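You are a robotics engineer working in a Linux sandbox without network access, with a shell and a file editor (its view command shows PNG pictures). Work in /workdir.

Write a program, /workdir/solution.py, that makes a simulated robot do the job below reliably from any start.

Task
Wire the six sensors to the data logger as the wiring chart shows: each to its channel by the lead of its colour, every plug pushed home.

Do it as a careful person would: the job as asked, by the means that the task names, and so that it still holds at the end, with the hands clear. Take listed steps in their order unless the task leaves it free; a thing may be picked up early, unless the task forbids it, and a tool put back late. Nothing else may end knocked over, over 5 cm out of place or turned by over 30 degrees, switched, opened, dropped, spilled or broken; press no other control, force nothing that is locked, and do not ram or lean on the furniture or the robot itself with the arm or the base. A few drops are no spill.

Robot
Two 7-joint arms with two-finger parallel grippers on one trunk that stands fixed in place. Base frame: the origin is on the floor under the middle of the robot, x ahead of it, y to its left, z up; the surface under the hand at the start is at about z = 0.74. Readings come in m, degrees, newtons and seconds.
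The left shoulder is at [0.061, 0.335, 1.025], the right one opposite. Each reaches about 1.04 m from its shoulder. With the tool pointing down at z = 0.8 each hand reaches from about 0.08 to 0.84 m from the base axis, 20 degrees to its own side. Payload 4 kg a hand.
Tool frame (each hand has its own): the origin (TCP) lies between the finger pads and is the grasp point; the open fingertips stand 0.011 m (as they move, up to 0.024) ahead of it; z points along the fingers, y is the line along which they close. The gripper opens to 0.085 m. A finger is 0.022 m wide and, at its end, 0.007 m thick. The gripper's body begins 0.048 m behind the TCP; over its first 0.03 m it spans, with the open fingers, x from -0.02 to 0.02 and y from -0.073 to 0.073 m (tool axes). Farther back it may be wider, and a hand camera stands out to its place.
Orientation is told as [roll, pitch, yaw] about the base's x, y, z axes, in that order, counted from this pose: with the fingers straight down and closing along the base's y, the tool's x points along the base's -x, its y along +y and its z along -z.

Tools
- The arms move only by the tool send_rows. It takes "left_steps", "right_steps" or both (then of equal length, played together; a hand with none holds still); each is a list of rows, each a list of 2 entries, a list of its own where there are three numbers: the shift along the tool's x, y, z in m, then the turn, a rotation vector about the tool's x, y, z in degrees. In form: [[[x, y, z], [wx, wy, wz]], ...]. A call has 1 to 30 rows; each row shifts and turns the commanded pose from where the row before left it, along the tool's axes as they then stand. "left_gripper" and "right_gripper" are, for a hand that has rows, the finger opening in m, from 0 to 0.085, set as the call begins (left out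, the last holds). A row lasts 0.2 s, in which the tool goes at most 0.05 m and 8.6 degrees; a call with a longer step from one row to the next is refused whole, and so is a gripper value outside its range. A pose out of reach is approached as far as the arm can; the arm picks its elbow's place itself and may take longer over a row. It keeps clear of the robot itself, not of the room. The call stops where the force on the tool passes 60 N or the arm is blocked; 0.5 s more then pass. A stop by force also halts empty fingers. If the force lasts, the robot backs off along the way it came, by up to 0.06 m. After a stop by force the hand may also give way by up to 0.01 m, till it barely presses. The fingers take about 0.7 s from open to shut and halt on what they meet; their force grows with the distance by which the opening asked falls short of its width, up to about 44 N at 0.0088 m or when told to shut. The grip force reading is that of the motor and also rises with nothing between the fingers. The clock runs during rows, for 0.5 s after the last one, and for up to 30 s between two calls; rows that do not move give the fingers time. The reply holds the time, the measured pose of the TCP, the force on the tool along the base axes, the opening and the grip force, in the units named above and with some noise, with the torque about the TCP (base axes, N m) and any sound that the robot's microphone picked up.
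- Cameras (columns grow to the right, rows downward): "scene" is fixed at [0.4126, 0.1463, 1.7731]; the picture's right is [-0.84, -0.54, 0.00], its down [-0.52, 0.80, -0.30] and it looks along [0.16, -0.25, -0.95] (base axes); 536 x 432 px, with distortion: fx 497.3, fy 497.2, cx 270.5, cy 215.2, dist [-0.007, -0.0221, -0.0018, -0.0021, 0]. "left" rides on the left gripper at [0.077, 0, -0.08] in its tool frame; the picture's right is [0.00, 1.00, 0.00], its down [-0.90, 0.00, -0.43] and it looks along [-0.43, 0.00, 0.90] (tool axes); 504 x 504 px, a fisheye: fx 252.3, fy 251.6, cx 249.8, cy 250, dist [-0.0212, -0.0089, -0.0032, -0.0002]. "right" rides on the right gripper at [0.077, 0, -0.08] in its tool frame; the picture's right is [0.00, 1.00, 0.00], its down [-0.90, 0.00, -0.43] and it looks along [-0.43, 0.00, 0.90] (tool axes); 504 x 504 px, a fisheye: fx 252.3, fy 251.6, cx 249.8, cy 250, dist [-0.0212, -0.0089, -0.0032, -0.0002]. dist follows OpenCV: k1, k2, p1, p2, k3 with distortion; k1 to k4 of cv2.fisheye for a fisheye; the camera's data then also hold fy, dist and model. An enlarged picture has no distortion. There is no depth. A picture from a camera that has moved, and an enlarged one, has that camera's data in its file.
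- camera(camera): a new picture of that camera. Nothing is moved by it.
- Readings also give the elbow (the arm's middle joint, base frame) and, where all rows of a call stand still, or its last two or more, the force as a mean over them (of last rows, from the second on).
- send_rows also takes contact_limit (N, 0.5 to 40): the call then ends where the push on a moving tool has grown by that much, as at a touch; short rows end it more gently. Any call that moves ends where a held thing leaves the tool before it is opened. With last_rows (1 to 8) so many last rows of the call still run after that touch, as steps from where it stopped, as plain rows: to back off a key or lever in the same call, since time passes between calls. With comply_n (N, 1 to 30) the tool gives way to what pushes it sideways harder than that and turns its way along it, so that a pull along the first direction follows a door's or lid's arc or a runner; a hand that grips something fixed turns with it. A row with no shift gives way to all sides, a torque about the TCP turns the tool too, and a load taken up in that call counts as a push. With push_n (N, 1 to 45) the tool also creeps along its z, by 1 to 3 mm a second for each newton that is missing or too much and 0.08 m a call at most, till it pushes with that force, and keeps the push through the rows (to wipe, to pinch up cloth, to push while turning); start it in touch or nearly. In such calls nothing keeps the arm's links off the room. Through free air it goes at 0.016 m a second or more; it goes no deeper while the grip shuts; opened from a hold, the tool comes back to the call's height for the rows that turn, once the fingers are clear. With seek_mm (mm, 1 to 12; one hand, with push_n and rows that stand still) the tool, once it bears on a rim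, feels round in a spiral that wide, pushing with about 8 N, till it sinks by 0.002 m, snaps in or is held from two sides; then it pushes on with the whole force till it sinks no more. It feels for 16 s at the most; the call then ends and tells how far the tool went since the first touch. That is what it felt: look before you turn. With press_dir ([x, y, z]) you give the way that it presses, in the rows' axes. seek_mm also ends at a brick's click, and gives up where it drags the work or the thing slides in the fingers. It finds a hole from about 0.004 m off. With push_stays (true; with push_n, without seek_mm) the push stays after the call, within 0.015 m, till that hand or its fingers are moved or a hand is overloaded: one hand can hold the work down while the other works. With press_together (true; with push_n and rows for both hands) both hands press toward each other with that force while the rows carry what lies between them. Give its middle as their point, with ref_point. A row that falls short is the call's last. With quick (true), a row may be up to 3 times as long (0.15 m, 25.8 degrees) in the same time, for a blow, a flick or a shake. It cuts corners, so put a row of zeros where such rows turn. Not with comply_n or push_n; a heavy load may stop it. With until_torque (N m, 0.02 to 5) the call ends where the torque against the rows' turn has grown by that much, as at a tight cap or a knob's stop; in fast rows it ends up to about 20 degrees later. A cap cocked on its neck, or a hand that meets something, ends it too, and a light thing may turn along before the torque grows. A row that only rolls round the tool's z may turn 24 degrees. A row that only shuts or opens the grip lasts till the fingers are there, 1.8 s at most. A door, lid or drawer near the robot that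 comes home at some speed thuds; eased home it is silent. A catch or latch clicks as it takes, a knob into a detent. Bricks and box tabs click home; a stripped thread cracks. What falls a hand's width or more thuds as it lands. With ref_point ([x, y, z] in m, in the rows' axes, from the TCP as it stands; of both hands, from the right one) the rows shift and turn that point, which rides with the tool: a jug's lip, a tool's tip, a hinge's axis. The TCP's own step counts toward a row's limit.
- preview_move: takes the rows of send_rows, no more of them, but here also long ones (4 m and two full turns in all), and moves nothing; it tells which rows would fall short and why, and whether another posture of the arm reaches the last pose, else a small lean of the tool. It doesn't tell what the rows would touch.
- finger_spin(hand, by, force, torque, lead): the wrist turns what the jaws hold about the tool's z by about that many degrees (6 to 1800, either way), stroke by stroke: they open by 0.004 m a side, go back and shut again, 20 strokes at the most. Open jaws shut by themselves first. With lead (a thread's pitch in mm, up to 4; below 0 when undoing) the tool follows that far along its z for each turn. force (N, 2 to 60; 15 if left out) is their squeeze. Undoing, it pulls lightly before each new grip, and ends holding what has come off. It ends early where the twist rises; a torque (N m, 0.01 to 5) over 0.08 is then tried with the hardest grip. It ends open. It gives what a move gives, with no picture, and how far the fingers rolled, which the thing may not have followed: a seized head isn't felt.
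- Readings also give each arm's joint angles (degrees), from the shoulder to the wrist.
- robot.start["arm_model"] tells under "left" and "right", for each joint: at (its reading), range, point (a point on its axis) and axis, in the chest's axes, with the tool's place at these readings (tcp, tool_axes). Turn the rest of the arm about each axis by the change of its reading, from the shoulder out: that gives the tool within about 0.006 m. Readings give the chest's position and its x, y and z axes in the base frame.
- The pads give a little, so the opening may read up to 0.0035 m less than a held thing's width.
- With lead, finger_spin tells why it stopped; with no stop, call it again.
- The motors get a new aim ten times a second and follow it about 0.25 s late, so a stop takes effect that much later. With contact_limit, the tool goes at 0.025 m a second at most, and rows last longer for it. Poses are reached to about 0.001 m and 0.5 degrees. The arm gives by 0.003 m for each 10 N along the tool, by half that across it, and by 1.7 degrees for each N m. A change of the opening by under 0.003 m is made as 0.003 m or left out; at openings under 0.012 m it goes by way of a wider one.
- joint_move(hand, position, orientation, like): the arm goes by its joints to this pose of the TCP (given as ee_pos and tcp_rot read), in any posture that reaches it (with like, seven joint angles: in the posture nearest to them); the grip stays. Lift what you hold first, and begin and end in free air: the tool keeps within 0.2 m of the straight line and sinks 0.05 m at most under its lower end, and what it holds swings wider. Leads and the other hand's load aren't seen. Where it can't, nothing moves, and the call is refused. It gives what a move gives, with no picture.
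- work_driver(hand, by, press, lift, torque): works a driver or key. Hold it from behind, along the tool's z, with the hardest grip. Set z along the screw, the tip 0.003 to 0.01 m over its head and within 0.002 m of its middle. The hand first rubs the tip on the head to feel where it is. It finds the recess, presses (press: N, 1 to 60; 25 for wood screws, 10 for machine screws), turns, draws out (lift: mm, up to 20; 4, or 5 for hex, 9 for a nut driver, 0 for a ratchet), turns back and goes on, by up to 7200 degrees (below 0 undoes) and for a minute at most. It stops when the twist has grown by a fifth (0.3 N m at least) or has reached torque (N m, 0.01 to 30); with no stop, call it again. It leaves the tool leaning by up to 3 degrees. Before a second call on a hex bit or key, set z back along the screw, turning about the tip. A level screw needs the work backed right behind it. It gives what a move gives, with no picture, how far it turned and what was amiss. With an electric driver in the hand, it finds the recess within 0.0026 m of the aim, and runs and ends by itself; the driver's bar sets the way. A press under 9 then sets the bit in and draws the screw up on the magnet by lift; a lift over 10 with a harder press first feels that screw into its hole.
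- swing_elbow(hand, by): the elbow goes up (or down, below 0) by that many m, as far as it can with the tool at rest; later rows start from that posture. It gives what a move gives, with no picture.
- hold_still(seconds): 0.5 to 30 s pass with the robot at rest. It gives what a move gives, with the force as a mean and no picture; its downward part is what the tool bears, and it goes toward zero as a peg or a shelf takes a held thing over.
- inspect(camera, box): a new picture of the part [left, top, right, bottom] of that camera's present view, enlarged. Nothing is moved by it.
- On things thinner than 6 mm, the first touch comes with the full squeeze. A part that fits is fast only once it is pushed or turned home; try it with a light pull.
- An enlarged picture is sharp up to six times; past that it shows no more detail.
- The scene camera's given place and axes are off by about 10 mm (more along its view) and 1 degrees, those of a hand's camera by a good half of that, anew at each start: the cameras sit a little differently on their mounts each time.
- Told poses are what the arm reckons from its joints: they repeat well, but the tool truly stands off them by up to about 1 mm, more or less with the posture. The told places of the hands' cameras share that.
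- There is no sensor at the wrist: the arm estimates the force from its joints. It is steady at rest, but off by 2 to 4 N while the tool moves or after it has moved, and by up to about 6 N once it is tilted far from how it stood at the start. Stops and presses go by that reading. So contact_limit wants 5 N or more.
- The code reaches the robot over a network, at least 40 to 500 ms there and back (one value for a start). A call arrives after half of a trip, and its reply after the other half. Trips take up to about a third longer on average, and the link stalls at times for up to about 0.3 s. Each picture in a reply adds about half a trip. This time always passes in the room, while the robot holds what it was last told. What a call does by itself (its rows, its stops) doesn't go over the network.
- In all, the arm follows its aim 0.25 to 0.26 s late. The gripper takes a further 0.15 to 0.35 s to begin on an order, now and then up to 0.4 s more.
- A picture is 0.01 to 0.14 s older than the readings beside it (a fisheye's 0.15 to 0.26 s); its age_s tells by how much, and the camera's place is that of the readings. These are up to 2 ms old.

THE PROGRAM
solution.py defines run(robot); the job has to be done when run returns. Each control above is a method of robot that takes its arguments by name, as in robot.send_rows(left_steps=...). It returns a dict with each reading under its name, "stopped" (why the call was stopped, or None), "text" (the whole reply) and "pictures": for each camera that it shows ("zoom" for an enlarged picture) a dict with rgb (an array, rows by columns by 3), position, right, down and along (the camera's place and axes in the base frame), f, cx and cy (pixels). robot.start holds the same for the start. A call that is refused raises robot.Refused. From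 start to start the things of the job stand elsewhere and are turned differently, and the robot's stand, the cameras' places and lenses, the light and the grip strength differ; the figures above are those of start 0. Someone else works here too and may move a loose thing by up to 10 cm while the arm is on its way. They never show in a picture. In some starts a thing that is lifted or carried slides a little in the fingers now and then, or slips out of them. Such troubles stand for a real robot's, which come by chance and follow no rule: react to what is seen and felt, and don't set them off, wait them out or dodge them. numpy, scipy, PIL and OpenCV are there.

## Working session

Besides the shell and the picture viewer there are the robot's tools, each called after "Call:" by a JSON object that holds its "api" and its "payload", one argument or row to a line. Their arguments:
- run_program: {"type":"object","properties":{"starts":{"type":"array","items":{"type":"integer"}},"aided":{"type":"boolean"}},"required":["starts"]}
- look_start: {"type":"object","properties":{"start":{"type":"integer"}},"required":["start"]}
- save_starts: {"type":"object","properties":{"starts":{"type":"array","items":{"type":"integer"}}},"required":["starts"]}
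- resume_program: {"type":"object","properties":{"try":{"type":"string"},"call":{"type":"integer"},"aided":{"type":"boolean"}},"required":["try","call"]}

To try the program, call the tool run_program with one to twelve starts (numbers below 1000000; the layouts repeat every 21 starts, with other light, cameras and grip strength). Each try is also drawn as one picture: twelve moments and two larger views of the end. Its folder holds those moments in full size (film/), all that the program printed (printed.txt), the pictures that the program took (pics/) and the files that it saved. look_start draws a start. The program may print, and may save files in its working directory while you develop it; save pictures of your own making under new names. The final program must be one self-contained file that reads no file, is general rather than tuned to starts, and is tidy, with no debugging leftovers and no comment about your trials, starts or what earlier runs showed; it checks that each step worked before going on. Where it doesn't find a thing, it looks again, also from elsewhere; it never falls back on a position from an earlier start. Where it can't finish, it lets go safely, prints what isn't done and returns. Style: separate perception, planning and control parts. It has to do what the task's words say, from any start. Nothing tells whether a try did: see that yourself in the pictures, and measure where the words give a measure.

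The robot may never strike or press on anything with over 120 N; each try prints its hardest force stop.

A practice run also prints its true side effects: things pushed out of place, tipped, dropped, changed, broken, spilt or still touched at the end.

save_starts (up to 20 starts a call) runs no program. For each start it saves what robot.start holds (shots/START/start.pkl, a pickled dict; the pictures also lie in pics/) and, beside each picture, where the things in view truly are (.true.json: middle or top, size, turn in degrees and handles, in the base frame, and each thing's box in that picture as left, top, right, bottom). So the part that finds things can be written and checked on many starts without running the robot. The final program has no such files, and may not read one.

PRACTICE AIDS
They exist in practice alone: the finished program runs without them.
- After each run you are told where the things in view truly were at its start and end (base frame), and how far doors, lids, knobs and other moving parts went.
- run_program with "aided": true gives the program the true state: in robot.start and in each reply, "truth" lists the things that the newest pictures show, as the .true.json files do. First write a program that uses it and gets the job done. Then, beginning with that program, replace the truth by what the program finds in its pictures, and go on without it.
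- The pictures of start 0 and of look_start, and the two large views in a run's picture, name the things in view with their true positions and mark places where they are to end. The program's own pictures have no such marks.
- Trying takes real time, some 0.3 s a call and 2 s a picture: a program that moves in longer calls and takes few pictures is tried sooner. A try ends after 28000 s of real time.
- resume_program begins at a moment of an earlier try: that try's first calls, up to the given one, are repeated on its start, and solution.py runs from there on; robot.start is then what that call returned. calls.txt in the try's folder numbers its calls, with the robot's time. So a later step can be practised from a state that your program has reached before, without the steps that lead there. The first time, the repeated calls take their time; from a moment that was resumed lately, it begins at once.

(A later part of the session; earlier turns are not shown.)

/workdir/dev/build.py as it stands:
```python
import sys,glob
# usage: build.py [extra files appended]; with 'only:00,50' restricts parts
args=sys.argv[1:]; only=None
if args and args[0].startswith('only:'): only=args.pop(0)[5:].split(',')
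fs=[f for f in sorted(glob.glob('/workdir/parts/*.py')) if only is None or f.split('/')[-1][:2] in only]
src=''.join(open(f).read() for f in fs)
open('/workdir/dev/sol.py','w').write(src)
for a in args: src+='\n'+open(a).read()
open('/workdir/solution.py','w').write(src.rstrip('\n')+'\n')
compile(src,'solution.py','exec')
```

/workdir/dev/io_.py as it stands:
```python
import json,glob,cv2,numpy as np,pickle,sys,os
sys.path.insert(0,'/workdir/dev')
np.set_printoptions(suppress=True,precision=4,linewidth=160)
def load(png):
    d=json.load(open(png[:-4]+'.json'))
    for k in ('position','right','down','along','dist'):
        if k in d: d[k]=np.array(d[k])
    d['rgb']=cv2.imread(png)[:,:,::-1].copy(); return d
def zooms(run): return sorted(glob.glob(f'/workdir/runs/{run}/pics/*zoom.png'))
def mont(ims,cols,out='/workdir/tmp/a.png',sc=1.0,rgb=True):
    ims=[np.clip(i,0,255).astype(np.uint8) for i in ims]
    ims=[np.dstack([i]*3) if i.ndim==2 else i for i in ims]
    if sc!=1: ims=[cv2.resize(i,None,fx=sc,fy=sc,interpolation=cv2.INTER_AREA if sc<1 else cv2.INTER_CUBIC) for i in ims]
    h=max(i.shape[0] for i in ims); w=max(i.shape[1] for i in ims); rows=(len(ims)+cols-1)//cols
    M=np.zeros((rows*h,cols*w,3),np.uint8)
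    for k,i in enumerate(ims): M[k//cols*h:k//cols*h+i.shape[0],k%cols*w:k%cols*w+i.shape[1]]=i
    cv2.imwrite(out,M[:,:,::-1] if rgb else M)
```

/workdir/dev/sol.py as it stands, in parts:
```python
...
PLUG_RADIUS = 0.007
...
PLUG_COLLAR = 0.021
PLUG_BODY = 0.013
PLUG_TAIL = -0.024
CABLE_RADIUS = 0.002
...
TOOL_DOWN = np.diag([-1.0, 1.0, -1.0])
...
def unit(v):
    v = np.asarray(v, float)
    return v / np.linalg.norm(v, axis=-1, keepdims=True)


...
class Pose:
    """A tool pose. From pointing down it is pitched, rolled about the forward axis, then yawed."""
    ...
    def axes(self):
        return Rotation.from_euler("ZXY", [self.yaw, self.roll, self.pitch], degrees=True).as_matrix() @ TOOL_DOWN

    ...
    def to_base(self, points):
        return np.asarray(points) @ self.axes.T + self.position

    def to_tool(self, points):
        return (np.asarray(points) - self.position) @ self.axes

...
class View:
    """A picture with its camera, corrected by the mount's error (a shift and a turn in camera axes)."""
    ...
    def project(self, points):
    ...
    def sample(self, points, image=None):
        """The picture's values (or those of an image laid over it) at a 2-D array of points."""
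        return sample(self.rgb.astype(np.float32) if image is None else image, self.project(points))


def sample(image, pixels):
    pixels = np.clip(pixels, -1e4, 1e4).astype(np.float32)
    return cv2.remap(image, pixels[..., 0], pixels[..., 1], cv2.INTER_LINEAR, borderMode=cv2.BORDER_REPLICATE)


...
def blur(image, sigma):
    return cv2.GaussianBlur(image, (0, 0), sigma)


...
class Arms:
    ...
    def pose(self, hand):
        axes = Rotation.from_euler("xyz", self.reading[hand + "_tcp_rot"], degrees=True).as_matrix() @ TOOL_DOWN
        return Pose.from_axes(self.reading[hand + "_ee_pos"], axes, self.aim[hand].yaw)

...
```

Call:
{"api": "run_program", "payload": {
  "starts": [0,3,10,15],
  "aided": true
}}

```text
start 0: the program ran to its end; ended at 222 s after 175 calls; force stops 0; side effects: none; picture: runs/014_start0/film.png
truly, at the start (base frame, m): red lead middle [0.478, -0.126, 0.744]; red plug middle [0.589, -0.053, 0.747], turned -68.0 degrees; red plug middle [0.605, -0.112, 0.747], turned -73.0 degrees; green lead middle [0.493, 0.236, 0.743]; green plug middle [0.623, 0.239, 0.747], turned -102.0 degrees; green plug middle [0.611, 0.181, 0.747], turned -102.0 degrees; yellow lead middle [0.494, -0.316, 0.743]; yellow plug middle [0.623, -0.295, 0.747], turned -94.0 degrees; yellow plug middle [0.618, -0.356, 0.747], turned -94.0 degrees; blue lead middle [0.487, -0.488, 0.743]; blue plug middle [0.583, -0.401, 0.747], turned -61.0 degrees; blue plug middle [0.612, -0.453, 0.747], turned -61.0 degrees; white lead middle [0.417, 0.069, 0.743]; white plug middle [0.547, 0.07, 0.747], turned -103.0 degrees; white plug middle [0.534, 0.011, 0.747], turned -103.0 degrees; orange lead middle [0.495, -0.19, 0.744]
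truly, at the end (base frame, m): red lead middle [0.574, 0.15, 0.755]; red plug middle [0.687, 0.251, 0.784], turned -93.0 degrees; red plug middle [0.655, 0.008, 0.747], turned -121.0 degrees; green lead middle [0.488, 0.235, 0.743]; green plug middle [0.615, 0.245, 0.747], turned -100.0 degrees; green plug middle [0.611, 0.18, 0.747], turned -103.0 degrees; yellow lead middle [0.567, -0.151, 0.752]; yellow plug middle [0.688, -0.03, 0.785], turned -90.0 degrees; yellow plug middle [0.614, -0.343, 0.747], turned -160.0 degrees; blue lead middle [0.576, -0.244, 0.756]; blue plug middle [0.688, -0.11, 0.785], turned -90.0 degrees; blue plug middle [0.627, -0.44, 0.747], turned -158.0 degrees; white lead middle [0.526, -0.163, 0.752]; white plug middle [0.54, 0.013, 0.747], turned -30.0 degrees; white plug middle [0.687, -0.23, 0.785], turned -90.0 degrees; orange lead middle [0.545, -0.373, 0.752]

start 3: the program ran to its end; ended at 237 s after 177 calls; force stops 0; side effects: none; picture: runs/014_start3/film.png
truly, at the start (base frame, m): red lead middle [0.512, 0.101, 0.743]; red plug middle [0.64, 0.077, 0.747], turned -113.0 degrees; red plug middle [0.615, 0.022, 0.747], turned -114.0 degrees; green lead middle [0.511, 0.265, 0.743]; green plug middle [0.62, 0.336, 0.747], turned -70.0 degrees; green plug middle [0.64, 0.28, 0.747], turned -70.0 degrees; yellow lead middle [0.378, -0.135, 0.739]; yellow plug middle [0.504, -0.101, 0.747], turned -90.0 degrees; yellow plug middle [0.504, -0.162, 0.747], turned -89.0 degrees; blue lead middle [0.484, -0.352, 0.743]; blue plug middle [0.593, -0.281, 0.747], turned -70.0 degrees; blue plug middle [0.614, -0.338, 0.747], turned -70.0 degrees; white lead middle [0.497, 0.16, 0.744]; white plug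 middle [0.622, 0.189, 0.747], turned -89.0 degrees; white plug middle [0.625, 0.13, 0.747], turned -91.0 degrees; orange lead middle [0.488, -0.115, 0.743]
truly, at the end (base frame, m): red lead middle [0.584, 0.237, 0.772]; red plug middle [0.687, 0.349, 0.786], turned -87.0 degrees; red plug middle [0.529, 0.065, 0.747], turned 156.0 degrees; green lead middle [0.551, 0.251, 0.753]; green plug middle [0.688, 0.26, 0.785], turned -90.0 degrees; green plug middle [0.648, 0.278, 0.747], turned -54.0 degrees; yellow lead middle [0.425, -0.187, 0.744]; yellow plug middle [0.546, -0.223, 0.748], turned -116.0 degrees; yellow plug middle [0.539, -0.24, 0.747], turned -104.0 degrees; blue lead middle [0.574, -0.127, 0.754]; blue plug middle [0.688, -0.01, 0.785], turned -90.0 degrees; blue plug middle [0.657, -0.294, 0.747], turned -141.0 degrees; white lead middle [0.573, -0.004, 0.752]; white plug middle [0.643, 0.18, 0.747], turned -30.0 degrees; white plug middle [0.683, -0.13, 0.785], turned -91.0 degrees; orange lead middle [0.556, -0.279, 0.758]

start 10: the program ran to its end; ended at 214 s after 173 calls; force stops 0; side effects: none; picture: runs/014_start10/film.png
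truly, at the start (base frame, m): red lead middle [0.449, -0.013, 0.745]; red plug middle [0.561, 0.02, 0.747], turned 114.0 degrees; red plug middle [0.578, -0.033, 0.747], turned 79.0 degrees; green lead middle [0.464, 0.226, 0.743]; green plug middle [0.579, 0.286, 0.747], turned -76.0 degrees; green plug middle [0.594, 0.228, 0.747], turned -76.0 degrees; yellow lead middle [0.457, -0.285, 0.743]; yellow plug middle [0.568, -0.218, 0.747], turned -72.0 degrees; yellow plug middle [0.587, -0.275, 0.747], turned -72.0 degrees; blue lead middle [0.434, -0.437, 0.743]; blue plug middle [0.533, -0.353, 0.747], turned -63.0 degrees; blue plug middle [0.561, -0.406, 0.747], turned -63.0 degrees; white lead middle [0.484, 0.073, 0.743]; white plug middle [0.604, 0.125, 0.747], turned -80.0 degrees; white plug middle [0.614, 0.065, 0.747], turned -80.0 degrees; orange lead middle [0.457, -0.121, 0.743]
truly, at the end (base frame, m): red lead middle [0.552, 0.151, 0.761]; red plug middle [0.688, 0.3, 0.785], turned 90.0 degrees; red plug middle [0.494, -0.064, 0.747], turned 0.0 degrees; green lead middle [0.547, 0.194, 0.755]; green plug middle [0.687, 0.21, 0.785], turned -90.0 degrees; green plug middle [0.639, 0.224, 0.747], turned -50.0 degrees; yellow lead middle [0.549, -0.087, 0.756]; yellow plug middle [0.688, 0.02, 0.785], turned -90.0 degrees; yellow plug middle [0.589, -0.271, 0.747], turned -153.0 degrees; blue lead middle [0.549, -0.196, 0.754]; blue plug middle [0.687, -0.06, 0.785], turned -90.0 degrees; blue plug middle [0.563, -0.401, 0.747], turned -151.0 degrees; white lead middle [0.576, -0.054, 0.759]; white plug middle [0.652, 0.118, 0.747], turned -33.0 degrees; white plug middle [0.687, -0.179, 0.785], turned -92.0 degrees; orange lead middle [0.557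, -0.302, 0.755]

start 15: the program ran to its end; ended at 214 s after 174 calls; force stops 0; side effects: none; picture: runs/014_start15/film.png
truly, at the start (base frame, m): red lead middle [0.473, -0.057, 0.743]; red plug middle [0.603, -0.054, 0.747], turned -102.0 degrees; red plug middle [0.591, -0.113, 0.747], turned -102.0 degrees; green lead middle [0.501, 0.116, 0.744]; green plug middle [0.613, 0.19, 0.747], turned -66.0 degrees; green plug middle [0.624, 0.135, 0.747], turned -65.0 degrees; yellow lead middle [0.441, -0.248, 0.743]; yellow plug middle [0.567, -0.279, 0.747], turned -117.0 degrees; yellow plug middle [0.54, -0.332, 0.747], turned -117.0 degrees; blue lead middle [0.475, -0.405, 0.743]; blue plug middle [0.603, -0.429, 0.747], turned -114.0 degrees; blue plug middle [0.578, -0.484, 0.747], turned -114.0 degrees; white lead middle [0.505, 0.052, 0.744]; white plug middle [0.631, 0.084, 0.747], turned -85.0 degrees; white plug middle [0.633, 0.027, 0.747], turned -90.0 degrees; orange lead middle [0.456, -0.145, 0.743]
truly, at the end (base frame, m): red lead middle [0.551, 0.112, 0.755]; red plug middle [0.688, 0.25, 0.785], turned -90.0 degrees; red plug middle [0.519, -0.102, 0.747], turned 172.0 degrees; green lead middle [0.563, 0.088, 0.753]; green plug middle [0.687, 0.16, 0.785], turned -90.0 degrees; green plug middle [0.636, 0.121, 0.748], turned -22.0 degrees; yellow lead middle [0.542, -0.13, 0.753]; yellow plug middle [0.688, -0.03, 0.785], turned -90.0 degrees; yellow plug middle [0.551, -0.322, 0.747], turned -174.0 degrees; blue lead middle [0.564, -0.263, 0.754]; blue plug middle [0.688, -0.11, 0.785], turned -90.0 degrees; blue plug middle [0.579, -0.476, 0.747], turned -157.0 degrees; white lead middle [0.578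, -0.082, 0.758]; white plug middle [0.646, 0.104, 0.747], turned -44.0 degrees; white plug middle [0.688, -0.229, 0.785], turned -91.0 degrees; orange lead middle [0.572, -0.35, 0.759]
```

```bash
cd /workdir; for s in 0 3; do cut -c1-210 runs/014_start$s/log.txt | sed 's/  */ /g'; done
```

```text
[ 0.7056 -0.1295 0.7857] rgyyrbgowbwo
== red left [ 0.5864 -0.0543 0.7477] 21.14 0.8894 True
hover [0.0013 0.001 0. ] 1.11 0.9239 [([0.589, -0.053, 0.747], -68.0), ([0.605, -0.112, 0.747], -73.0)] [ 0.5905 -0.0522 0.7477]
down None [ 0.0004 -0.0004 -0.001 ] [1.1 1.9 4.1]
shut None [ 0.0005 -0.0007 -0.0001] [-0.4 1.3 5.1] 0.0136
lift True 0.0136 [-0.0018 0. 0.0191]
carry True 0.0136 [-0.0003 0.0002 0. ] 0.3104
ring [-0. 0.0001 0.0003] 0.0102 0.5167
push -0.004 None [-0.0053 -0.0005 -0.0008] -10.0 [-0.9 -0.4 -0.5] []
push 0.002 None [-0.0023 -0.0007 -0.0007] -9.6 [-8.6 0.1 3.5] []
push 0.008 None [ 0.003 -0.0005 -0.0006] -9.3 [-12.1 1.3 2.1] ['snap']
== orange right [ 0.6277 -0.2104 0.7477] -33.75 0.8755 True
hover [ 0.0003 -0.0016 0. ] -0.36 0.9372 [] [ 0.6306 -0.2137 0.7477]
down None [-0.0011 0.0001 -0.0011] [-0.6 0.1 1.8]
shut None [-0.0008 0.0004 -0.0004] [-0.4 0.8 1.3] 0.0139
lift True 0.0139 [-0.003 0. 0.019]
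carry True 0.0139 [-0.0007 0.0001 -0.0006] 0.1002
ring [ 0. -0.0003 -0.0003] 0.0103 0.5667
push -0.004 None [-0.0069 0.0003 -0.0003] -9.8 [-5.5 1.6 0.4] []
push 0.002 None [-0.0044 0.0002 0.0001] -9.4 [-12.4 2.5 2.6] []
push 0.008 None [ 0.0008 0.0003 -0.0001] -9.3 [-15.5 1.7 2.9] ['snap']
== yellow right [ 0.6215 -0.2944 0.7477] -3.39 0.8856 True
hover [ 0.0003 -0.0005 0. ] -0.72 0.8741 [([0.623, -0.296, 0.747], -94.0), ([0.618, -0.356, 0.747], -94.0)] [ 0.6248 -0.2951 0.7477]
down None [-0.0008 0. -0.0011] [-1.3 -0.9 2.6]
shut None [-0.0007 0. -0.0005] [-0.8 0. 3.8] 0.0139
lift True 0.0139 [-0.0028 0. 0.0189]
carry True 0.0139 [-0.0002 -0.0004 0.0002] 0.2129
ring [ 0. -0.0001 0.0003] 0.0081 0.8298
push -0.004 None [-0.0052 -0.0006 -0.0001] -9.9 [-3.4 -1.8 0.7] []
push 0.002 None [-0.0027 -0.0004 0.0001] -9.6 [-10.2 -2.7 2. ] []
push 0.008 None [ 0.0021 -0.0004 0.0002] -9.5001 [-13.3 -5.6 2.7] ['snap']
== white right [0.5345 0.0138 0.7477] -12.61 0.9125 True
hover [-0.0004 -0. 0. ] 0.36 0.8891 [([0.547, 0.07, 0.747], -103.0), ([0.534, 0.013, 0.747], -103.0)] [0.537 0.0131 0.7477]
down None [-0.0003 0. -0.001 ] [-0.2 -0.3 2. ]
shut None [-0.0003 -0.0001 -0.0003] [-0.3 -0.7 3.9] 0.0136
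lift True 0.0136 [-0.0025 0. 0.019 ]
carry True 0.0136 [-0.0004 -0.0003 -0.0001] 0.4485
ring [-0. 0.0002 -0.0001] 0.0081 0.7447
push -0.004 None [-0.0051 -0.0002 0.0003] -9.7 [-5.2 0.6 -1.4] []
push 0.002 None [-0.0026 -0.0004 0.0002] -9.3 [-13.1 -1.3 1.1] []
push 0.008 None [ 0.0016 -0.0002 0.0003] -9.1 [-16.3 -1.6 2.6] ['snap']
== green left [0.6185 0.242 0.7477] -10.75 0.7437 True
hover [ 0.0033 -0.0011 0. ] -1.11 0.8636 [([0.623, 0.239, 0.747], -102.0), ([0.611, 0.181, 0.747], -102.0)] [0.6248 0.2402 0.7477]
down None [ 0.0003 -0.0014 0. ] [1.8 1.3 6.5]
shut None [ 0.0011 -0.0037 0.0052] [-1.3 -0.9 13.8] 0.0139
lift True 0.0024 [0.0013 0. 0.024 ]
carry False 0.0017 [-0.0107 0.0349 -0.0007] 5.6795
ring [-0. 0.0002 0.0011] 0.0103 0.2667
push -0.004 None [-0.0037 -0.0005 -0.0001] -10.0 [1.1 0.9 0.7] []
push 0.002 None [ 0.0016 -0.0018 0.0007] -10.0001 [-1.6 -1.8 -1.1] []
push 0.008 None [ 0.0027 -0.0019 0.0005] -9.3 [-12. -0.3 2.5] []
push 0.014 None [ 0.0029 -0.0019 0.0006] -8.6 [-23.3 1.6 6. ] []
== blue right [ 0.5816 -0.4016 0.7477] 28.89 0.9067 True
hover [0.001 0.0006 0. ] 0.36 0.9253 [([0.583, -0.401, 0.747], -61.0), ([0.612, -0.453, 0.747], -61.0)] [ 0.5852 -0.3995 0.7477]
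down None [ 0. 0.0001 -0.001 ] [-0.6 0.3 3.7]
shut None [-0.0001 0.0006 -0.0004] [-0.3 0.9 4.8] 0.0139
lift True 0.0139 [-0.0019 0. 0.0188]
carry True 0.0139 [-0.0006 0.0006 0.0002] 0.2785
ring [-0. 0.0001 -0.0002] 0.0081 0.9362
push -0.004 None [-0.0053 0.0003 0.0004] -9.7 [-3.1 -0.4 0.9] []
push 0.002 None [-0.0022 0.0004 0.0007] -9.4001 [-8.8 -2.3 3. ] []
push 0.008 None [0.0024 0.0004 0.0007] -9.2001 [-14. -3.7 3.2] ['snap']
[ 0.7057 -0.0305 0.7847] rgyyrbgowbwo
== red left [0.6397 0.0771 0.7467] -24.11 0.9032 True
hover [-0.0012 0.001 0. ] 0.36 0.9111 [([0.64, 0.077, 0.747], -113.0), ([0.615, 0.022, 0.747], -114.0)] [0.6413 0.0768 0.7467]
down None [-0.0008 0.0004 0. ] [-3.5 0.9 4.6]
shut None [-0.0001 -0.0001 0.0006] [-1.1 0.4 5.6] 0.0141
lift True 0.0141 [-0.0018 0. 0.0198]
carry True 0.0141 [-0.0009 0.0002 -0.0011] 0.3436
ring [ 0. 0.0001 -0.0004] 0.0104 0.55
push -0.004 None [-0.0073 0.0007 -0.0003] -9.4 [-7.1 2. -1.2] []
push 0.002 None [-0.0049 0.0007 -0.0003] -9.3 [-15.1 2.5 0.4] []
push 0.008 None [ 0.0003 0.0009 -0.0005] -9.2 [-18.5 1.7 1.5] ['snap']
== orange right [ 0.608 -0.1594 0.7467] -6.25 0.9098 True
hover [ 0.0015 -0.0004 0. ] -0.75 0.9178 [] [ 0.6124 -0.1602 0.7467]
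down None [-0.0006 -0.0008 -0.0004] [-1. -2.3 7.3]
shut None [-0. -0.0012 0.0004] [-0.4 -3.1 8.1] 0.0141
lift True 0.0141 [-0.0017 0. 0.0196]
carry True 0.0141 [-0.0005 -0.0007 0.0002] 0.1413
ring [0. 0.0002 0.0005] 0.0103 0.5167
push -0.004 None [-0.0061 -0.0005 0.0003] -9.9 [-4.2 -0.3 2.8] []
push 0.002 None [-0.0031 -0.0005 0.0003] -9.5 [-11.3 -0.3 5.3] []
push 0.008 None [ 0.0015 -0.0006 0.0003] -9.2001 [-14.5 0.3 6.3] ['snap']
== yellow right [ 0.5412 -0.2228 0.7467] -26.61 0.7119 True
hover [ 0.0011 -0.0011 0. ] 0.75 0.8072 [([0.543, -0.224, 0.748], -115.0), ([0.534, -0.24, 0.747], -101.0)] [ 0.545 -0.2252 0.7467]
down stopped in row 6 (right hand): the force on the tool changed by as much as was asked; the commanded pose now lies on the row's line, as far along as the tool got [-0.0003 -0.0012 0.0133] [-0.4 -0.6 3.1]
shut None [ 0. -0.0007 0.0138] [ 0.3 -1. 2.6] 0.0
lift False 0.0 [0.0007 0. 0.0328]
carry True 0.0 [ 0.0001 -0.0005 0.0002] 0.2873
ring [ 0. 0.0013 -0.0017] 0.0089 0.3404
push -0.004 None [-0.0037 0.0001 -0.0004] -10.1001 [-2.6 -0.3 2.1] []
push 0.002 None [ 0.0027 -0.0004 -0.0002] -10.1001 [-0.9 -1. 1. ] []
push 0.008 None [ 0.0078 -0.0002 0.0001] -10.1001 [-1.1 -0.8 1.4] []
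push 0.014 None [0.0103 0.0007 0.0006] -9.5 [-9. -3.6 2.3] []
== white left [0.6237 0.1325 0.7467] -13.39 0.9009 True
hover [-0.0023 0.0016 0. ] 0.39 0.9233 [([0.623, 0.188, 0.747], -94.0), ([0.622, 0.133, 0.747], -103.0)] [0.6243 0.1334 0.7467]
down stopped in row 8 (left hand): the force on the tool changed by as much as was asked; the commanded pose now lies on the row's line, as far along as the tool got [-0. -0.0001 0.0001] [-0.4 1.1 1.6]
shut None [-0. -0.0001 0.0006] [0. 2. 1.5] 0.0134
lift True 0.0134 [-0.0019 0. 0.0198]
carry True 0.0134 [ 0.0005 0.0004 -0.0006] 0.2318
ring [-0. -0. -0.0002] 0.0081 0.7872
push -0.004 None [-0.0052 0.001 -0.0004] -10.0 [-2.7 3.3 0.1] []
push 0.002 None [-0.0022 0.0006 -0.0005] -9.6001 [-10.9 7.9 1.8] []
push 0.008 None [-0.0011 0.001 -0.0002] -9.5 [-17.2 9.3 3.1] []
push 0.014 None [-0.0011 0.0009 -0.0002] -9.5 [-17. 9.3 2.8] []
== green left [0.6207 0.3352 0.7467] 22.64 0.5305 True
hover [-0.0022 0.0006 0. ] -3.64 0.6616 [([0.62, 0.336, 0.747], -70.0), ([0.64, 0.28, 0.747], -70.0)] [0.6213 0.3368 0.7467]
down None [-0.0018 -0.0003 -0.0001] [-0.6 2.5 4.1]
shut None [-0.0015 0.0001 0.0004] [-0.7 2. 4.5] 0.0141
lift True 0.0141 [-0.0032 0. 0.0199]
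carry True 0.0141 [-0.0012 0.0001 -0.0003] 0.2813
ring [-0. -0.0001 -0.0006] 0.0103 0.6167
push -0.004 None [-0.0071 0.0007 0.0006] -10.0 [-6.4 3. 0.8] []
push 0.002 None [-0.0041 0.0006 0.0007] -9.6 [-12.5 3.2 2.8] []
push 0.008 None [-0. 0.001 0.0005] -9.3 [-17.7 2.3 4.6] ['snap']
== blue right [ 0.5909 -0.2826 0.7467] 19.25 0.9023 True
hover [0.0016 0.0011 0. ] 0.39 0.9134 [([0.593, -0.281, 0.747], -70.0), ([0.614, -0.338, 0.747], -70.0)] [ 0.5954 -0.2804 0.7467]
down None [-0.0004 -0.0016 -0.0002] [-2.1 -2.5 7. ]
shut None [ 0.0001 -0.0006 0.0005] [-1.4 -0.9 7.7] 0.0141
lift True 0.0141 [-0.0019 0. 0.0197]
carry True 0.0141 [-0.0013 -0.0004 -0.0009] 0.1541
ring [-0. -0.0004 0.0005] 0.0081 0.766
push -0.004 None [-0.0067 -0.0001 -0.0012] -9.9 [-4.7 -2.2 2.1] []
push 0.002 None [-0.004 0.0001 -0.0011] -9.5001 [-12.3 -4.1 4.7] []
push 0.008 None [-0.0023 0.0001 -0.0007] -9.0001 [-22.1 -5.7 7. ] []
push 0.014 None [ 0.002 0.0003 -0.0013] -8.8001 [-25.5 -6.3 7. ] ['snap']
```

```bash
cd /workdir && for s in 10 15; do grep -v "push -0.004\|push 0.002\|^ring\|^hover\|^down None" runs/014_start$s/log.txt | cut -c1-150| sed 's/  */ /g'; done; head -5 runs/014_start0/calls.txt | cut -c1-300; ls runs/014_start0; ls runs/014_start0/pics | grep zoom.png | tr '\n' ' '
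```

```text
[ 0.7057 -0.0787 0.7874] rgyyrbgowbwo
== red left [0.5595 0.0191 0.7494] 23.39 0.905 True
shut None [-0.0008 -0.0007 -0.0017] [-0.1 -1.9 -0.4] 0.0135
lift True 0.0135 [-0.0033 0. 0.0177]
carry True 0.0135 [ 0.0002 -0.0005 -0.0003] 0.1824
push 0.008 None [ 0.0034 -0.0005 0.0004] -9.4 [-9.1 0.2 0.9] ['snap']
== orange right [ 0.5741 -0.1694 0.7494] -8.11 0.9108 True
shut None [-0.0008 0.0002 -0.0023] [2. 2.3 2.7] 0.014
lift True 0.014 [-0.0032 0. 0.0171]
carry True 0.014 [-0.0007 -0.0001 -0.0009] 0.398
push 0.008 None [ 0.0018 -0. -0.0006] -9.4001 [-10.3 3.1 1.4] ['snap']
== yellow right [ 0.5673 -0.2197 0.7494] 18.89 0.8196 True
shut None [-0.0002 -0.0004 -0.002 ] [2.4 0.5 1.1] 0.0135
lift True 0.0135 [-0.0027 0. 0.0173]
carry True 0.0135 [ 0.0005 -0.0008 -0.0001] 0.1107
push 0.008 None [ 0.0039 -0.0007 0. ] -9.4 [-10.5 -1.8 2.9] ['snap']
== white right [0.6139 0.0693 0.7494] -4.5 0.8988 True
shut None [ 0.0001 -0.0003 -0.0021] [ 1. 0.7 -0.1] 0.0135
lift True 0.0135 [-0.0022 0. 0.0171]
carry True 0.0135 [ 0.0005 -0.001 -0.0001] 0.3273
push 0.008 None [ 0.0036 -0.0008 -0.0002] -9.1001 [-12.9 0.3 3.1] ['snap']
== green left [0.5776 0.2857 0.7494] 14.86 0.9036 True
shut None [-0.0002 -0.0006 -0.0021] [-0.3 -0.6 1. ] 0.014
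lift True 0.014 [-0.0026 0. 0.0172]
carry True 0.014 [-0.0001 -0.0004 0.0004] 0.1208
push 0.008 None [ 0.0015 -0.0004 0.0011] -9.3001 [-14. 1.2 6.5] ['snap']
== blue right [ 0.53 -0.3537 0.7494] 27.75 0.8557 True
shut None [ 0.0011 -0.0008 -0.0017] [1.3 1.6 0.2] 0.014
lift True 0.014 [-0.0017 0. 0.0174]
carry True 0.014 [ 0.0011 -0.0003 -0.0002] 0.225
push 0.008 None [ 0.0032 -0.0001 -0.0005] -9.1001 [-11.2 0.2 1.3] ['snap']
[ 0.7053 -0.1287 0.7859] rgyyrbgowbwo
== red left [ 0.602 -0.0537 0.7479] -13.0 0.8794 True
shut None [ 0.0001 0.0001 -0.0002] [-0.4 1.4 5.8] 0.0139
lift True 0.0139 [-0.0019 0. 0.019 ]
carry True 0.0139 [-0.0007 0.0003 -0.0003] 0.1528
push 0.008 None [ 0.0017 -0.0007 0. ] -9.4 [-14.1 -0.5 5.3] ['snap']
== orange right [ 0.5614 -0.2142 0.7479] -19.64 0.9101 True
shut None [ 0.0001 -0.0003 -0.0013] [-0.2 0.9 4.3] 0.0139
lift True 0.0139 [-0.002 0. 0.0179]
carry True 0.0139 [-0.0001 -0.0002 -0.0001] 0.3269
push 0.008 None [-0.0009 -0.0014 -0.0001] -8.9 [-21.8 2.1 6.6] []
push 0.014 None [ 0.0033 -0.0014 -0.0002] -8.6001 [-26.9 1.6 6.3] ['snap']
== yellow right [ 0.5638 -0.2781 0.7479] -27.0 0.811 True
shut None [-0.0003 -0.0005 -0.001 ] [0.3 1.9 3.8] 0.0136
lift True 0.0136 [-0.0023 0. 0.0182]
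carry True 0.0136 [-0.0003 -0.0005 -0.0003] 0.1458
push 0.008 None [ 0.0026 -0.0016 -0.0008] -9.3002 [-13.2 -3.4 4.7] ['snap']
== white right [0.6333 0.0292 0.7479] 0.0 0.9258 True
shut None [-0.0001 -0.0009 -0.0013] [ 0.4 -0.5 2.8] 0.0139
lift True 0.0139 [-0.0022 0. 0.018 ]
carry True 0.0139 [-0.0002 -0.0012 0.0009] 0.3518
push 0.008 None [ 0.0033 -0.0021 0.0008] -9.2003 [-11.9 -1.2 3.3] ['snap']
== green left [0.6095 0.1863 0.7479] 36.25 0.8368 True
shut None [-0.0001 0.0006 0. ] [-1.4 1. 6.8] 0.0139
lift True 0.0139 [-0.0017 0. 0.0192]
carry True 0.0136 [-0.0004 0.0004 -0.0002] 0.178
push 0.008 None [ 0.0008 -0.0009 0.0001] -9.2 [-16.5 0.7 5.4] ['snap']
== blue right [ 0.6006 -0.4272 0.7479] -23.75 0.9362 True
shut None [ 0.0002 -0.0012 -0.0013] [ 0.6 -1. 2. ] 0.0139
lift True 0.0139 [-0.0016 0. 0.0178]
carry True 0.0139 [ 0.001 -0.0011 0.0009] 0.2955
push 0.008 None [ 0.0037 -0.002 0.0003] -9.4001 [-13. -4.4 2.9] ['snap']
1 1.9 s send_rows
2 2.0 s inspect
3 3.3 s inspect
4 4.5 s preview_move
5 6.5 s send_rows
calls.txt
data.pkl
film
film.png
log.txt
pics
printed.txt
solution.py
002_zoom.png 003_zoom.png 007_zoom.png 010_zoom.png 014_zoom.png 017_zoom.png 021_zoom.png 024_zoom.png 029_zoom.png 033_zoom.png 036_zoom.png 040_zoom.png 043_zoom.png 047_zoom.png 052_zoom.png 054_zoom.png 055_zoom.png 059_zoom.png 065_zoom.png 068_zoom.png 070_zoom.png 075_zoom.png 080_zoom.png 081_zoom.png 084_zoom.png 091_zoom.png 093_zoom.png 096_zoom.png 100_zoom.png 106_zoom.png 107_zoom.png 110_zoom.png 116_zoom.png 119_zoom.png 121_zoom.png 125_zoom.png 130_zoom.png 131_zoom.png 135_zoom.png 141_zoom.png 143_zoom.png 146_zoom.png 150_zoom.png 155_zoom.png 156_zoom.png 159_zoom.png 165_zoom.png 169_zoom.png 171_zoom.png 177_zoom.png 181_zoom.png 182_zoom.png 185_zoom.png 191_zoom.png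 193_zoom.png 196_zoom.png 200_zoom.png 204_zoom.png 205_zoom.png 
```

View /workdir/runs/014_start3/film.png

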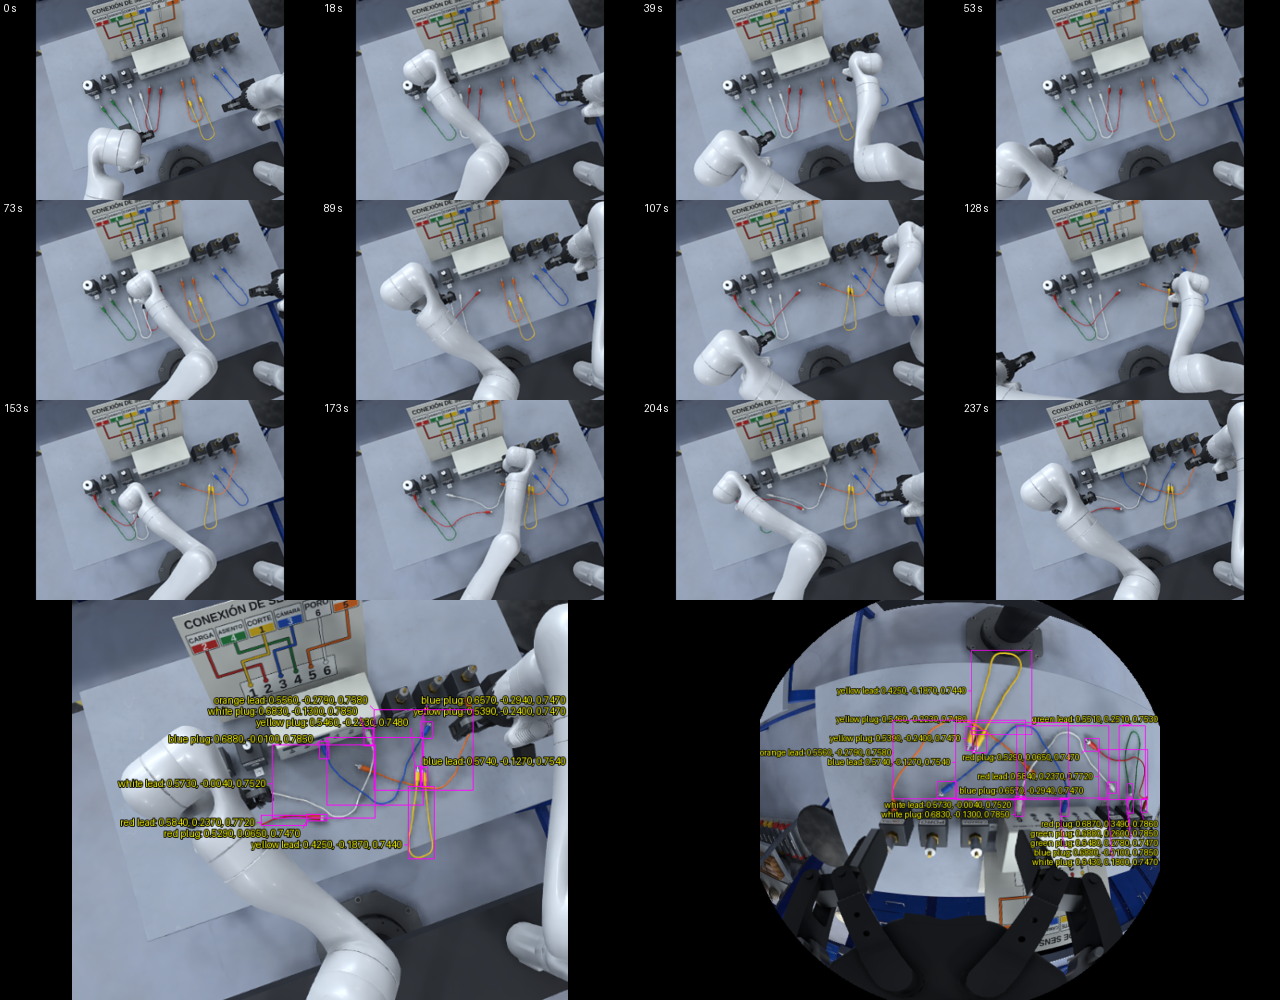

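```bash
cd /workdir/dev && python - <<'EOF'
from io_ import *
ims=[]
for st,cols in ((0,('red','white','yellow')),(3,('white','green','blue')),(10,('white','orange','green')),(15,('red','white','green'))):
    D=pickle.load(open(f'/workdir/runs/014_start{st}/data.pkl','rb'))
    ims+=[d['pic']['rgb'] for d in D if d['tag']=='stand' and d['colour'] in cols]
    print(st,[(d['hand'],round(d['pic']['f'])) for d in D if d['tag']=='stand' and d['colour'] in cols])
mont([i[:,90:410] for i in ims],6,sc=.8)
EOF
```

```text
0 [('left', 1040), ('right', 980), ('right', 972)]
3 [('left', 1100), ('left', 1106), ('right', 1088)]
10 [('right', 1084), ('right', 1077), ('left', 999)]
15 [('left', 1122), ('right', 1106), ('left', 1111)]
```

View /workdir/tmp/a.png

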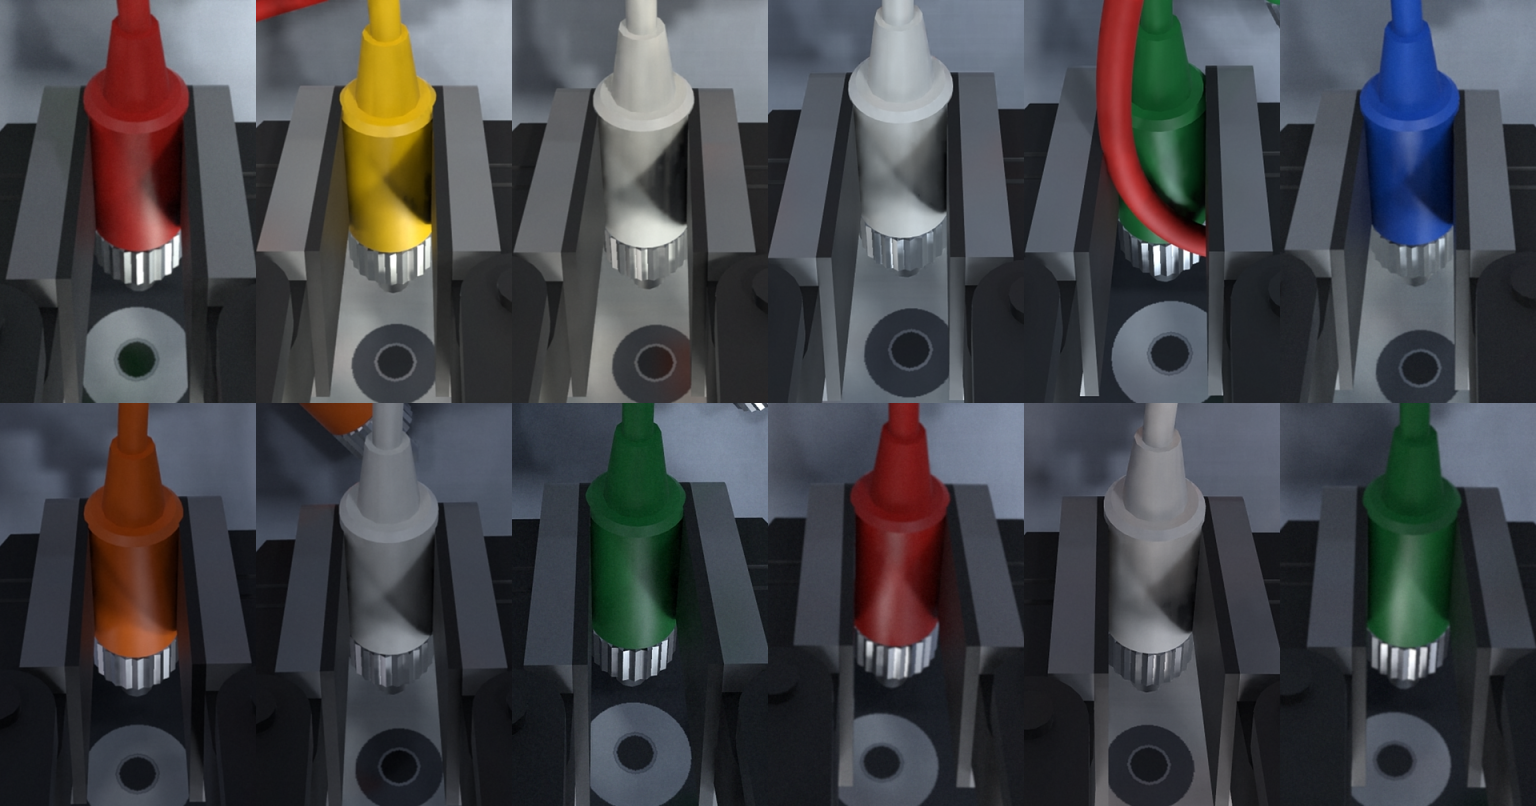

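```bash
cd /workdir && cat > parts/35_held.py <<'EOF'


# =============================================================================
# Perception: a plug seen from close by
# =============================================================================

@dataclass
class Hold:
    """How a plug sits in the fingers: its middle in the tool frame, and the tool's pitch that makes it level."""
    centre: np.ndarray
    pitch: float

    @property
    def axis(self):
        return Pose(np.zeros(3), pitch=self.pitch).axes[0]

    def point(self, along):
        return self.centre + along * self.axis


def plug_outline(eye):
    """The edges of a plug that show from a point behind it, in the plug's frame (x along it, z up).

    Returns points on them, their tangents, and weights that give each edge an equal say.
    """
    facing, reach = np.arctan2(eye[2], eye[1]), np.hypot(eye[1], eye[2])

    def surface(along, radius, angle):
        return np.column_stack(np.broadcast_arrays(along, radius * np.cos(facing + angle), radius * np.sin(facing + angle)))

    def rim(along, radius, first, last):
        return surface(along, radius, np.radians(np.linspace(first, last, 25)))

    def flank(rear, front, sign):
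        slope = (front[1] - rear[1]) / (front[0] - rear[0])
        grazing = np.arccos(np.clip((rear[1] + slope * (eye[0] - rear[0])) / reach, -1.0, 1.0))
        return surface(*np.linspace(rear, front, 25).T, sign * grazing)

    edges = [(rim(PLUG_BODY, PLUG_RADIUS, -70, 70), 1.5), (rim(PLUG_COLLAR, PLUG_RADIUS, -70, 70), 1.0),
             (rim(SHOULDER, PLUG_RADIUS, -70, 70), 1.0), (rim(PLUG_TAIL, RELIEF_RADII[0], -90, 90), 0.4)]
    for sign in (-1, 1):
        edges += [(flank((SHOULDER + 0.003, PLUG_RADIUS), (PLUG_COLLAR - 0.001, PLUG_RADIUS), sign), 0.8),
                  (flank((PLUG_TAIL + 0.001, RELIEF_RADII[0]), (-PLUG_BODY - 0.004, RELIEF_RADII[1]), sign), 0.5),
                  (rim(SHOULDER, PLUG_RADIUS, sign * 85, sign * 135), 0.6)]
    weights = np.concatenate([np.full(len(points), weight) for points, weight in edges])
    return (np.vstack([points for points, _ in edges]), np.vstack([np.gradient(points, axis=0) for points, _ in edges]),
            weights / weights.sum())


def edge_slopes(view, sigma):
    """The picture's slopes along its columns and rows, on a scale that treats light and shade alike."""
    image = blur(np.sqrt(view.rgb.astype(np.float32) + 10.0), sigma)
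    return [sigma * cv2.Sobel(image, -1, *order, scale=1 / 8) for order in ((1, 0), (0, 1))]


def fit_hold(view, pose, guess):
    """Fit the held plug's outline, starting from a guess. Returns the hold and how well it fits (0 to 1)."""
    eye = pose.to_tool(view.position)
    sight = unit((guess.centre - eye) * [1.0, 0.0, 1.0])
    shifts = np.array([np.cross([0.0, 1.0, 0.0], sight), sight, [0.0, 1.0, 0.0]]) / 1000
    points, tangents, weights = plug_outline(Pose(np.zeros(3), pitch=guess.pitch).axes @ (eye - guess.centre))

    def scores(trials, slopes):
        """Each trial is a shift across, along and beside the line of sight (mm) and a change of pitch."""
        turns = Rotation.from_euler("y", guess.pitch + trials[:, 3:], degrees=True).as_matrix() @ TOOL_DOWN
        centres = (guess.centre + trials[:, :3] @ shifts)[:, None]
        pixels = view.project(pose.to_base(centres + points @ turns))
        along = unit(view.project(pose.to_base(centres + (points + tangents) @ turns)) - pixels)
        across = sample(slopes[0], pixels) * along[..., 1:] - sample(slopes[1], pixels) * along[..., :1]
        strength = np.linalg.norm(across, axis=-1)
        return (strength / (strength + 0.5)) @ weights

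    trials = np.array(list(itertools.product(np.arange(-7, 7.1, 0.7), (-6, 0, 6), (0,), np.arange(-24, 25, 3))))
    coarse, fine = edge_slopes(view, 2.5), edge_slopes(view, 1.2)
    pattern = np.array(list(itertools.product((-1, 0, 1), repeat=4))) * [0.3, 2.0, 0.2, 1.2]
    fits = []
    for best in trials[np.argsort(-scores(trials, coarse))[:3]]:
        for scale, slopes in [(1.0, coarse)] * 3 + [(0.5, fine)] * 3 + [(0.25, fine)] * 3 + [(0.1, fine)] * 3:
            values = scores(best + scale * pattern, slopes)
            best = best + scale * pattern[values.argmax()]
        fits.append((values.max(), best))
    score, best = max(fits, key=lambda fit: fit[0])
    return Hold(guess.centre + best[:3] @ shifts, guess.pitch + best[3]), float(score)
EOF
sed -i 's/^PLUG_TAIL = -0.024/SHOULDER = -0.012\nPLUG_TAIL = -0.024\nRELIEF_RADII = (0.0026, 0.0037)/' parts/00_head.py
python dev/build.py; cd dev; cat > t6.py <<'EOF'
from io_ import *
from sol import *
import sol,time
def overlay(v,pose,h):
    eye=pose.to_tool(v.position); T=Pose(np.zeros(3),pitch=h.pitch).axes
    pts,_,_=plug_outline(T@(eye-h.centre)); px=v.project(pose.to_base(h.centre+pts@T))
    im=cv2.resize(v.rgb,None,fx=2,fy=2,interpolation=cv2.INTER_CUBIC)
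    for q in px: cv2.circle(im,tuple(np.round(q*2+.5).astype(int).tolist()),1,(255,0,255),-1)
    c=int(px[:,0].mean()*2); return im[:800,c-190:c+190]
if __name__=='__main__':
  ims=[]
  for st in (0,3,10,15):
    D=pickle.load(open(f'/workdir/runs/014_start{st}/data.pkl','rb'))
    for d in D:
        if d['tag'] not in('stand',) or d['opening']<.01: continue
        v=View(d['pic'],d['err']); pose=Pose(**d['pose']); t=time.time()
        h,s=fit_hold(v,pose,Hold(d['held'],-10.))
        print(st,d['colour'],d['hand'][0],d['tag'],(h.centre*1000).round(1),((h.centre-d['held'])*1000).round(1),round(h.pitch,1),round(s,2),round(time.time()-t,2))
        if (st,d['colour']) in ((0,'red'),(0,'yellow'),(0,'white'),(10,'green')): ims.append(overlay(v,pose,h))
  mont(ims,4)
EOF
python t6.py
```

```text
0 red l stand [-1.1  0.3 20.4] [0.8 0.3 1.3] -9.7 0.56 0.18
0 orange r stand [-4.8 -0.5 22.9] [-1.8 -0.5  3.9] -9.6 0.58 0.16
0 yellow r stand [-3.1  0.3 21.1] [-0.3  0.3  2.3] -10.6 0.59 0.16
0 white r stand [-0.8 -0.  20.2] [ 1.6 -0.   1.2] -11.0 0.52 0.17
0 blue r stand [-0.8 -0.  20.2] [ 1.1 -0.   1.4] -11.0 0.54 0.16
3 red l stand [-2.2 -0.5 22.1] [-0.4 -0.5  2.3] -10.5 0.54 0.16
3 orange r stand [-1.1 -0.  20.9] [ 0.7 -0.   1.3] -11.2 0.6 0.16
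3 white l stand [-0.6 -0.5 21.4] [ 1.3 -0.5  1.6] -11.1 0.51 0.16
3 green l stand [-1.6 -0.4 20.1] [ 1.7 -0.4  0.2] -11.5 0.45 0.16
3 blue r stand [-1.5 -0.5 21.1] [ 0.5 -0.5  1.3] -11.3 0.51 0.16
10 red l stand [-1.5 -0.1 18.9] [ 1.8 -0.1  1.2] -11.2 0.56 0.15
10 orange r stand [-3.6  0.2 18.4] [-0.4  0.2  1.3] -11.8 0.57 0.15
10 yellow r stand [-2.6  0.2 18.9] [0.1 0.2 1.6] -11.9 0.54 0.16
10 white r stand [-2.4  0.2 18.6] [-0.2  0.2  1.5] -11.8 0.51 0.16
10 green l stand [-2.5 -0.  20.2] [ 0.1 -0.   2.9] -11.2 0.52 0.16
10 blue r stand [-2.8  0.1 19.6] [-1.1  0.1  2.2] -11.1 0.53 0.16
15 red l stand [ 0.6  1.1 17.3] [ 2.5  1.1 -1.7] -14.1 0.5 0.16
15 orange r stand [-8.1  0.2 13.7] [-6.1  0.2 -4.2] -36.6 0.46 0.15
15 yellow r stand [ 3.8  0.2 11.1] [ 6.   0.2 -7.1] -18.9 0.45 0.16
15 white r stand [ 4.9  0.2 10.2] [ 7.1  0.2 -7.8] -20.0 0.4 0.16
15 green l stand [-1.5  1.1 20.7] [0.2 1.1 1.5] -11.1 0.51 0.16
15 blue r stand [ 3.5  0.9 12.7] [ 5.   0.9 -5.1] -14.1 0.44 0.16
```

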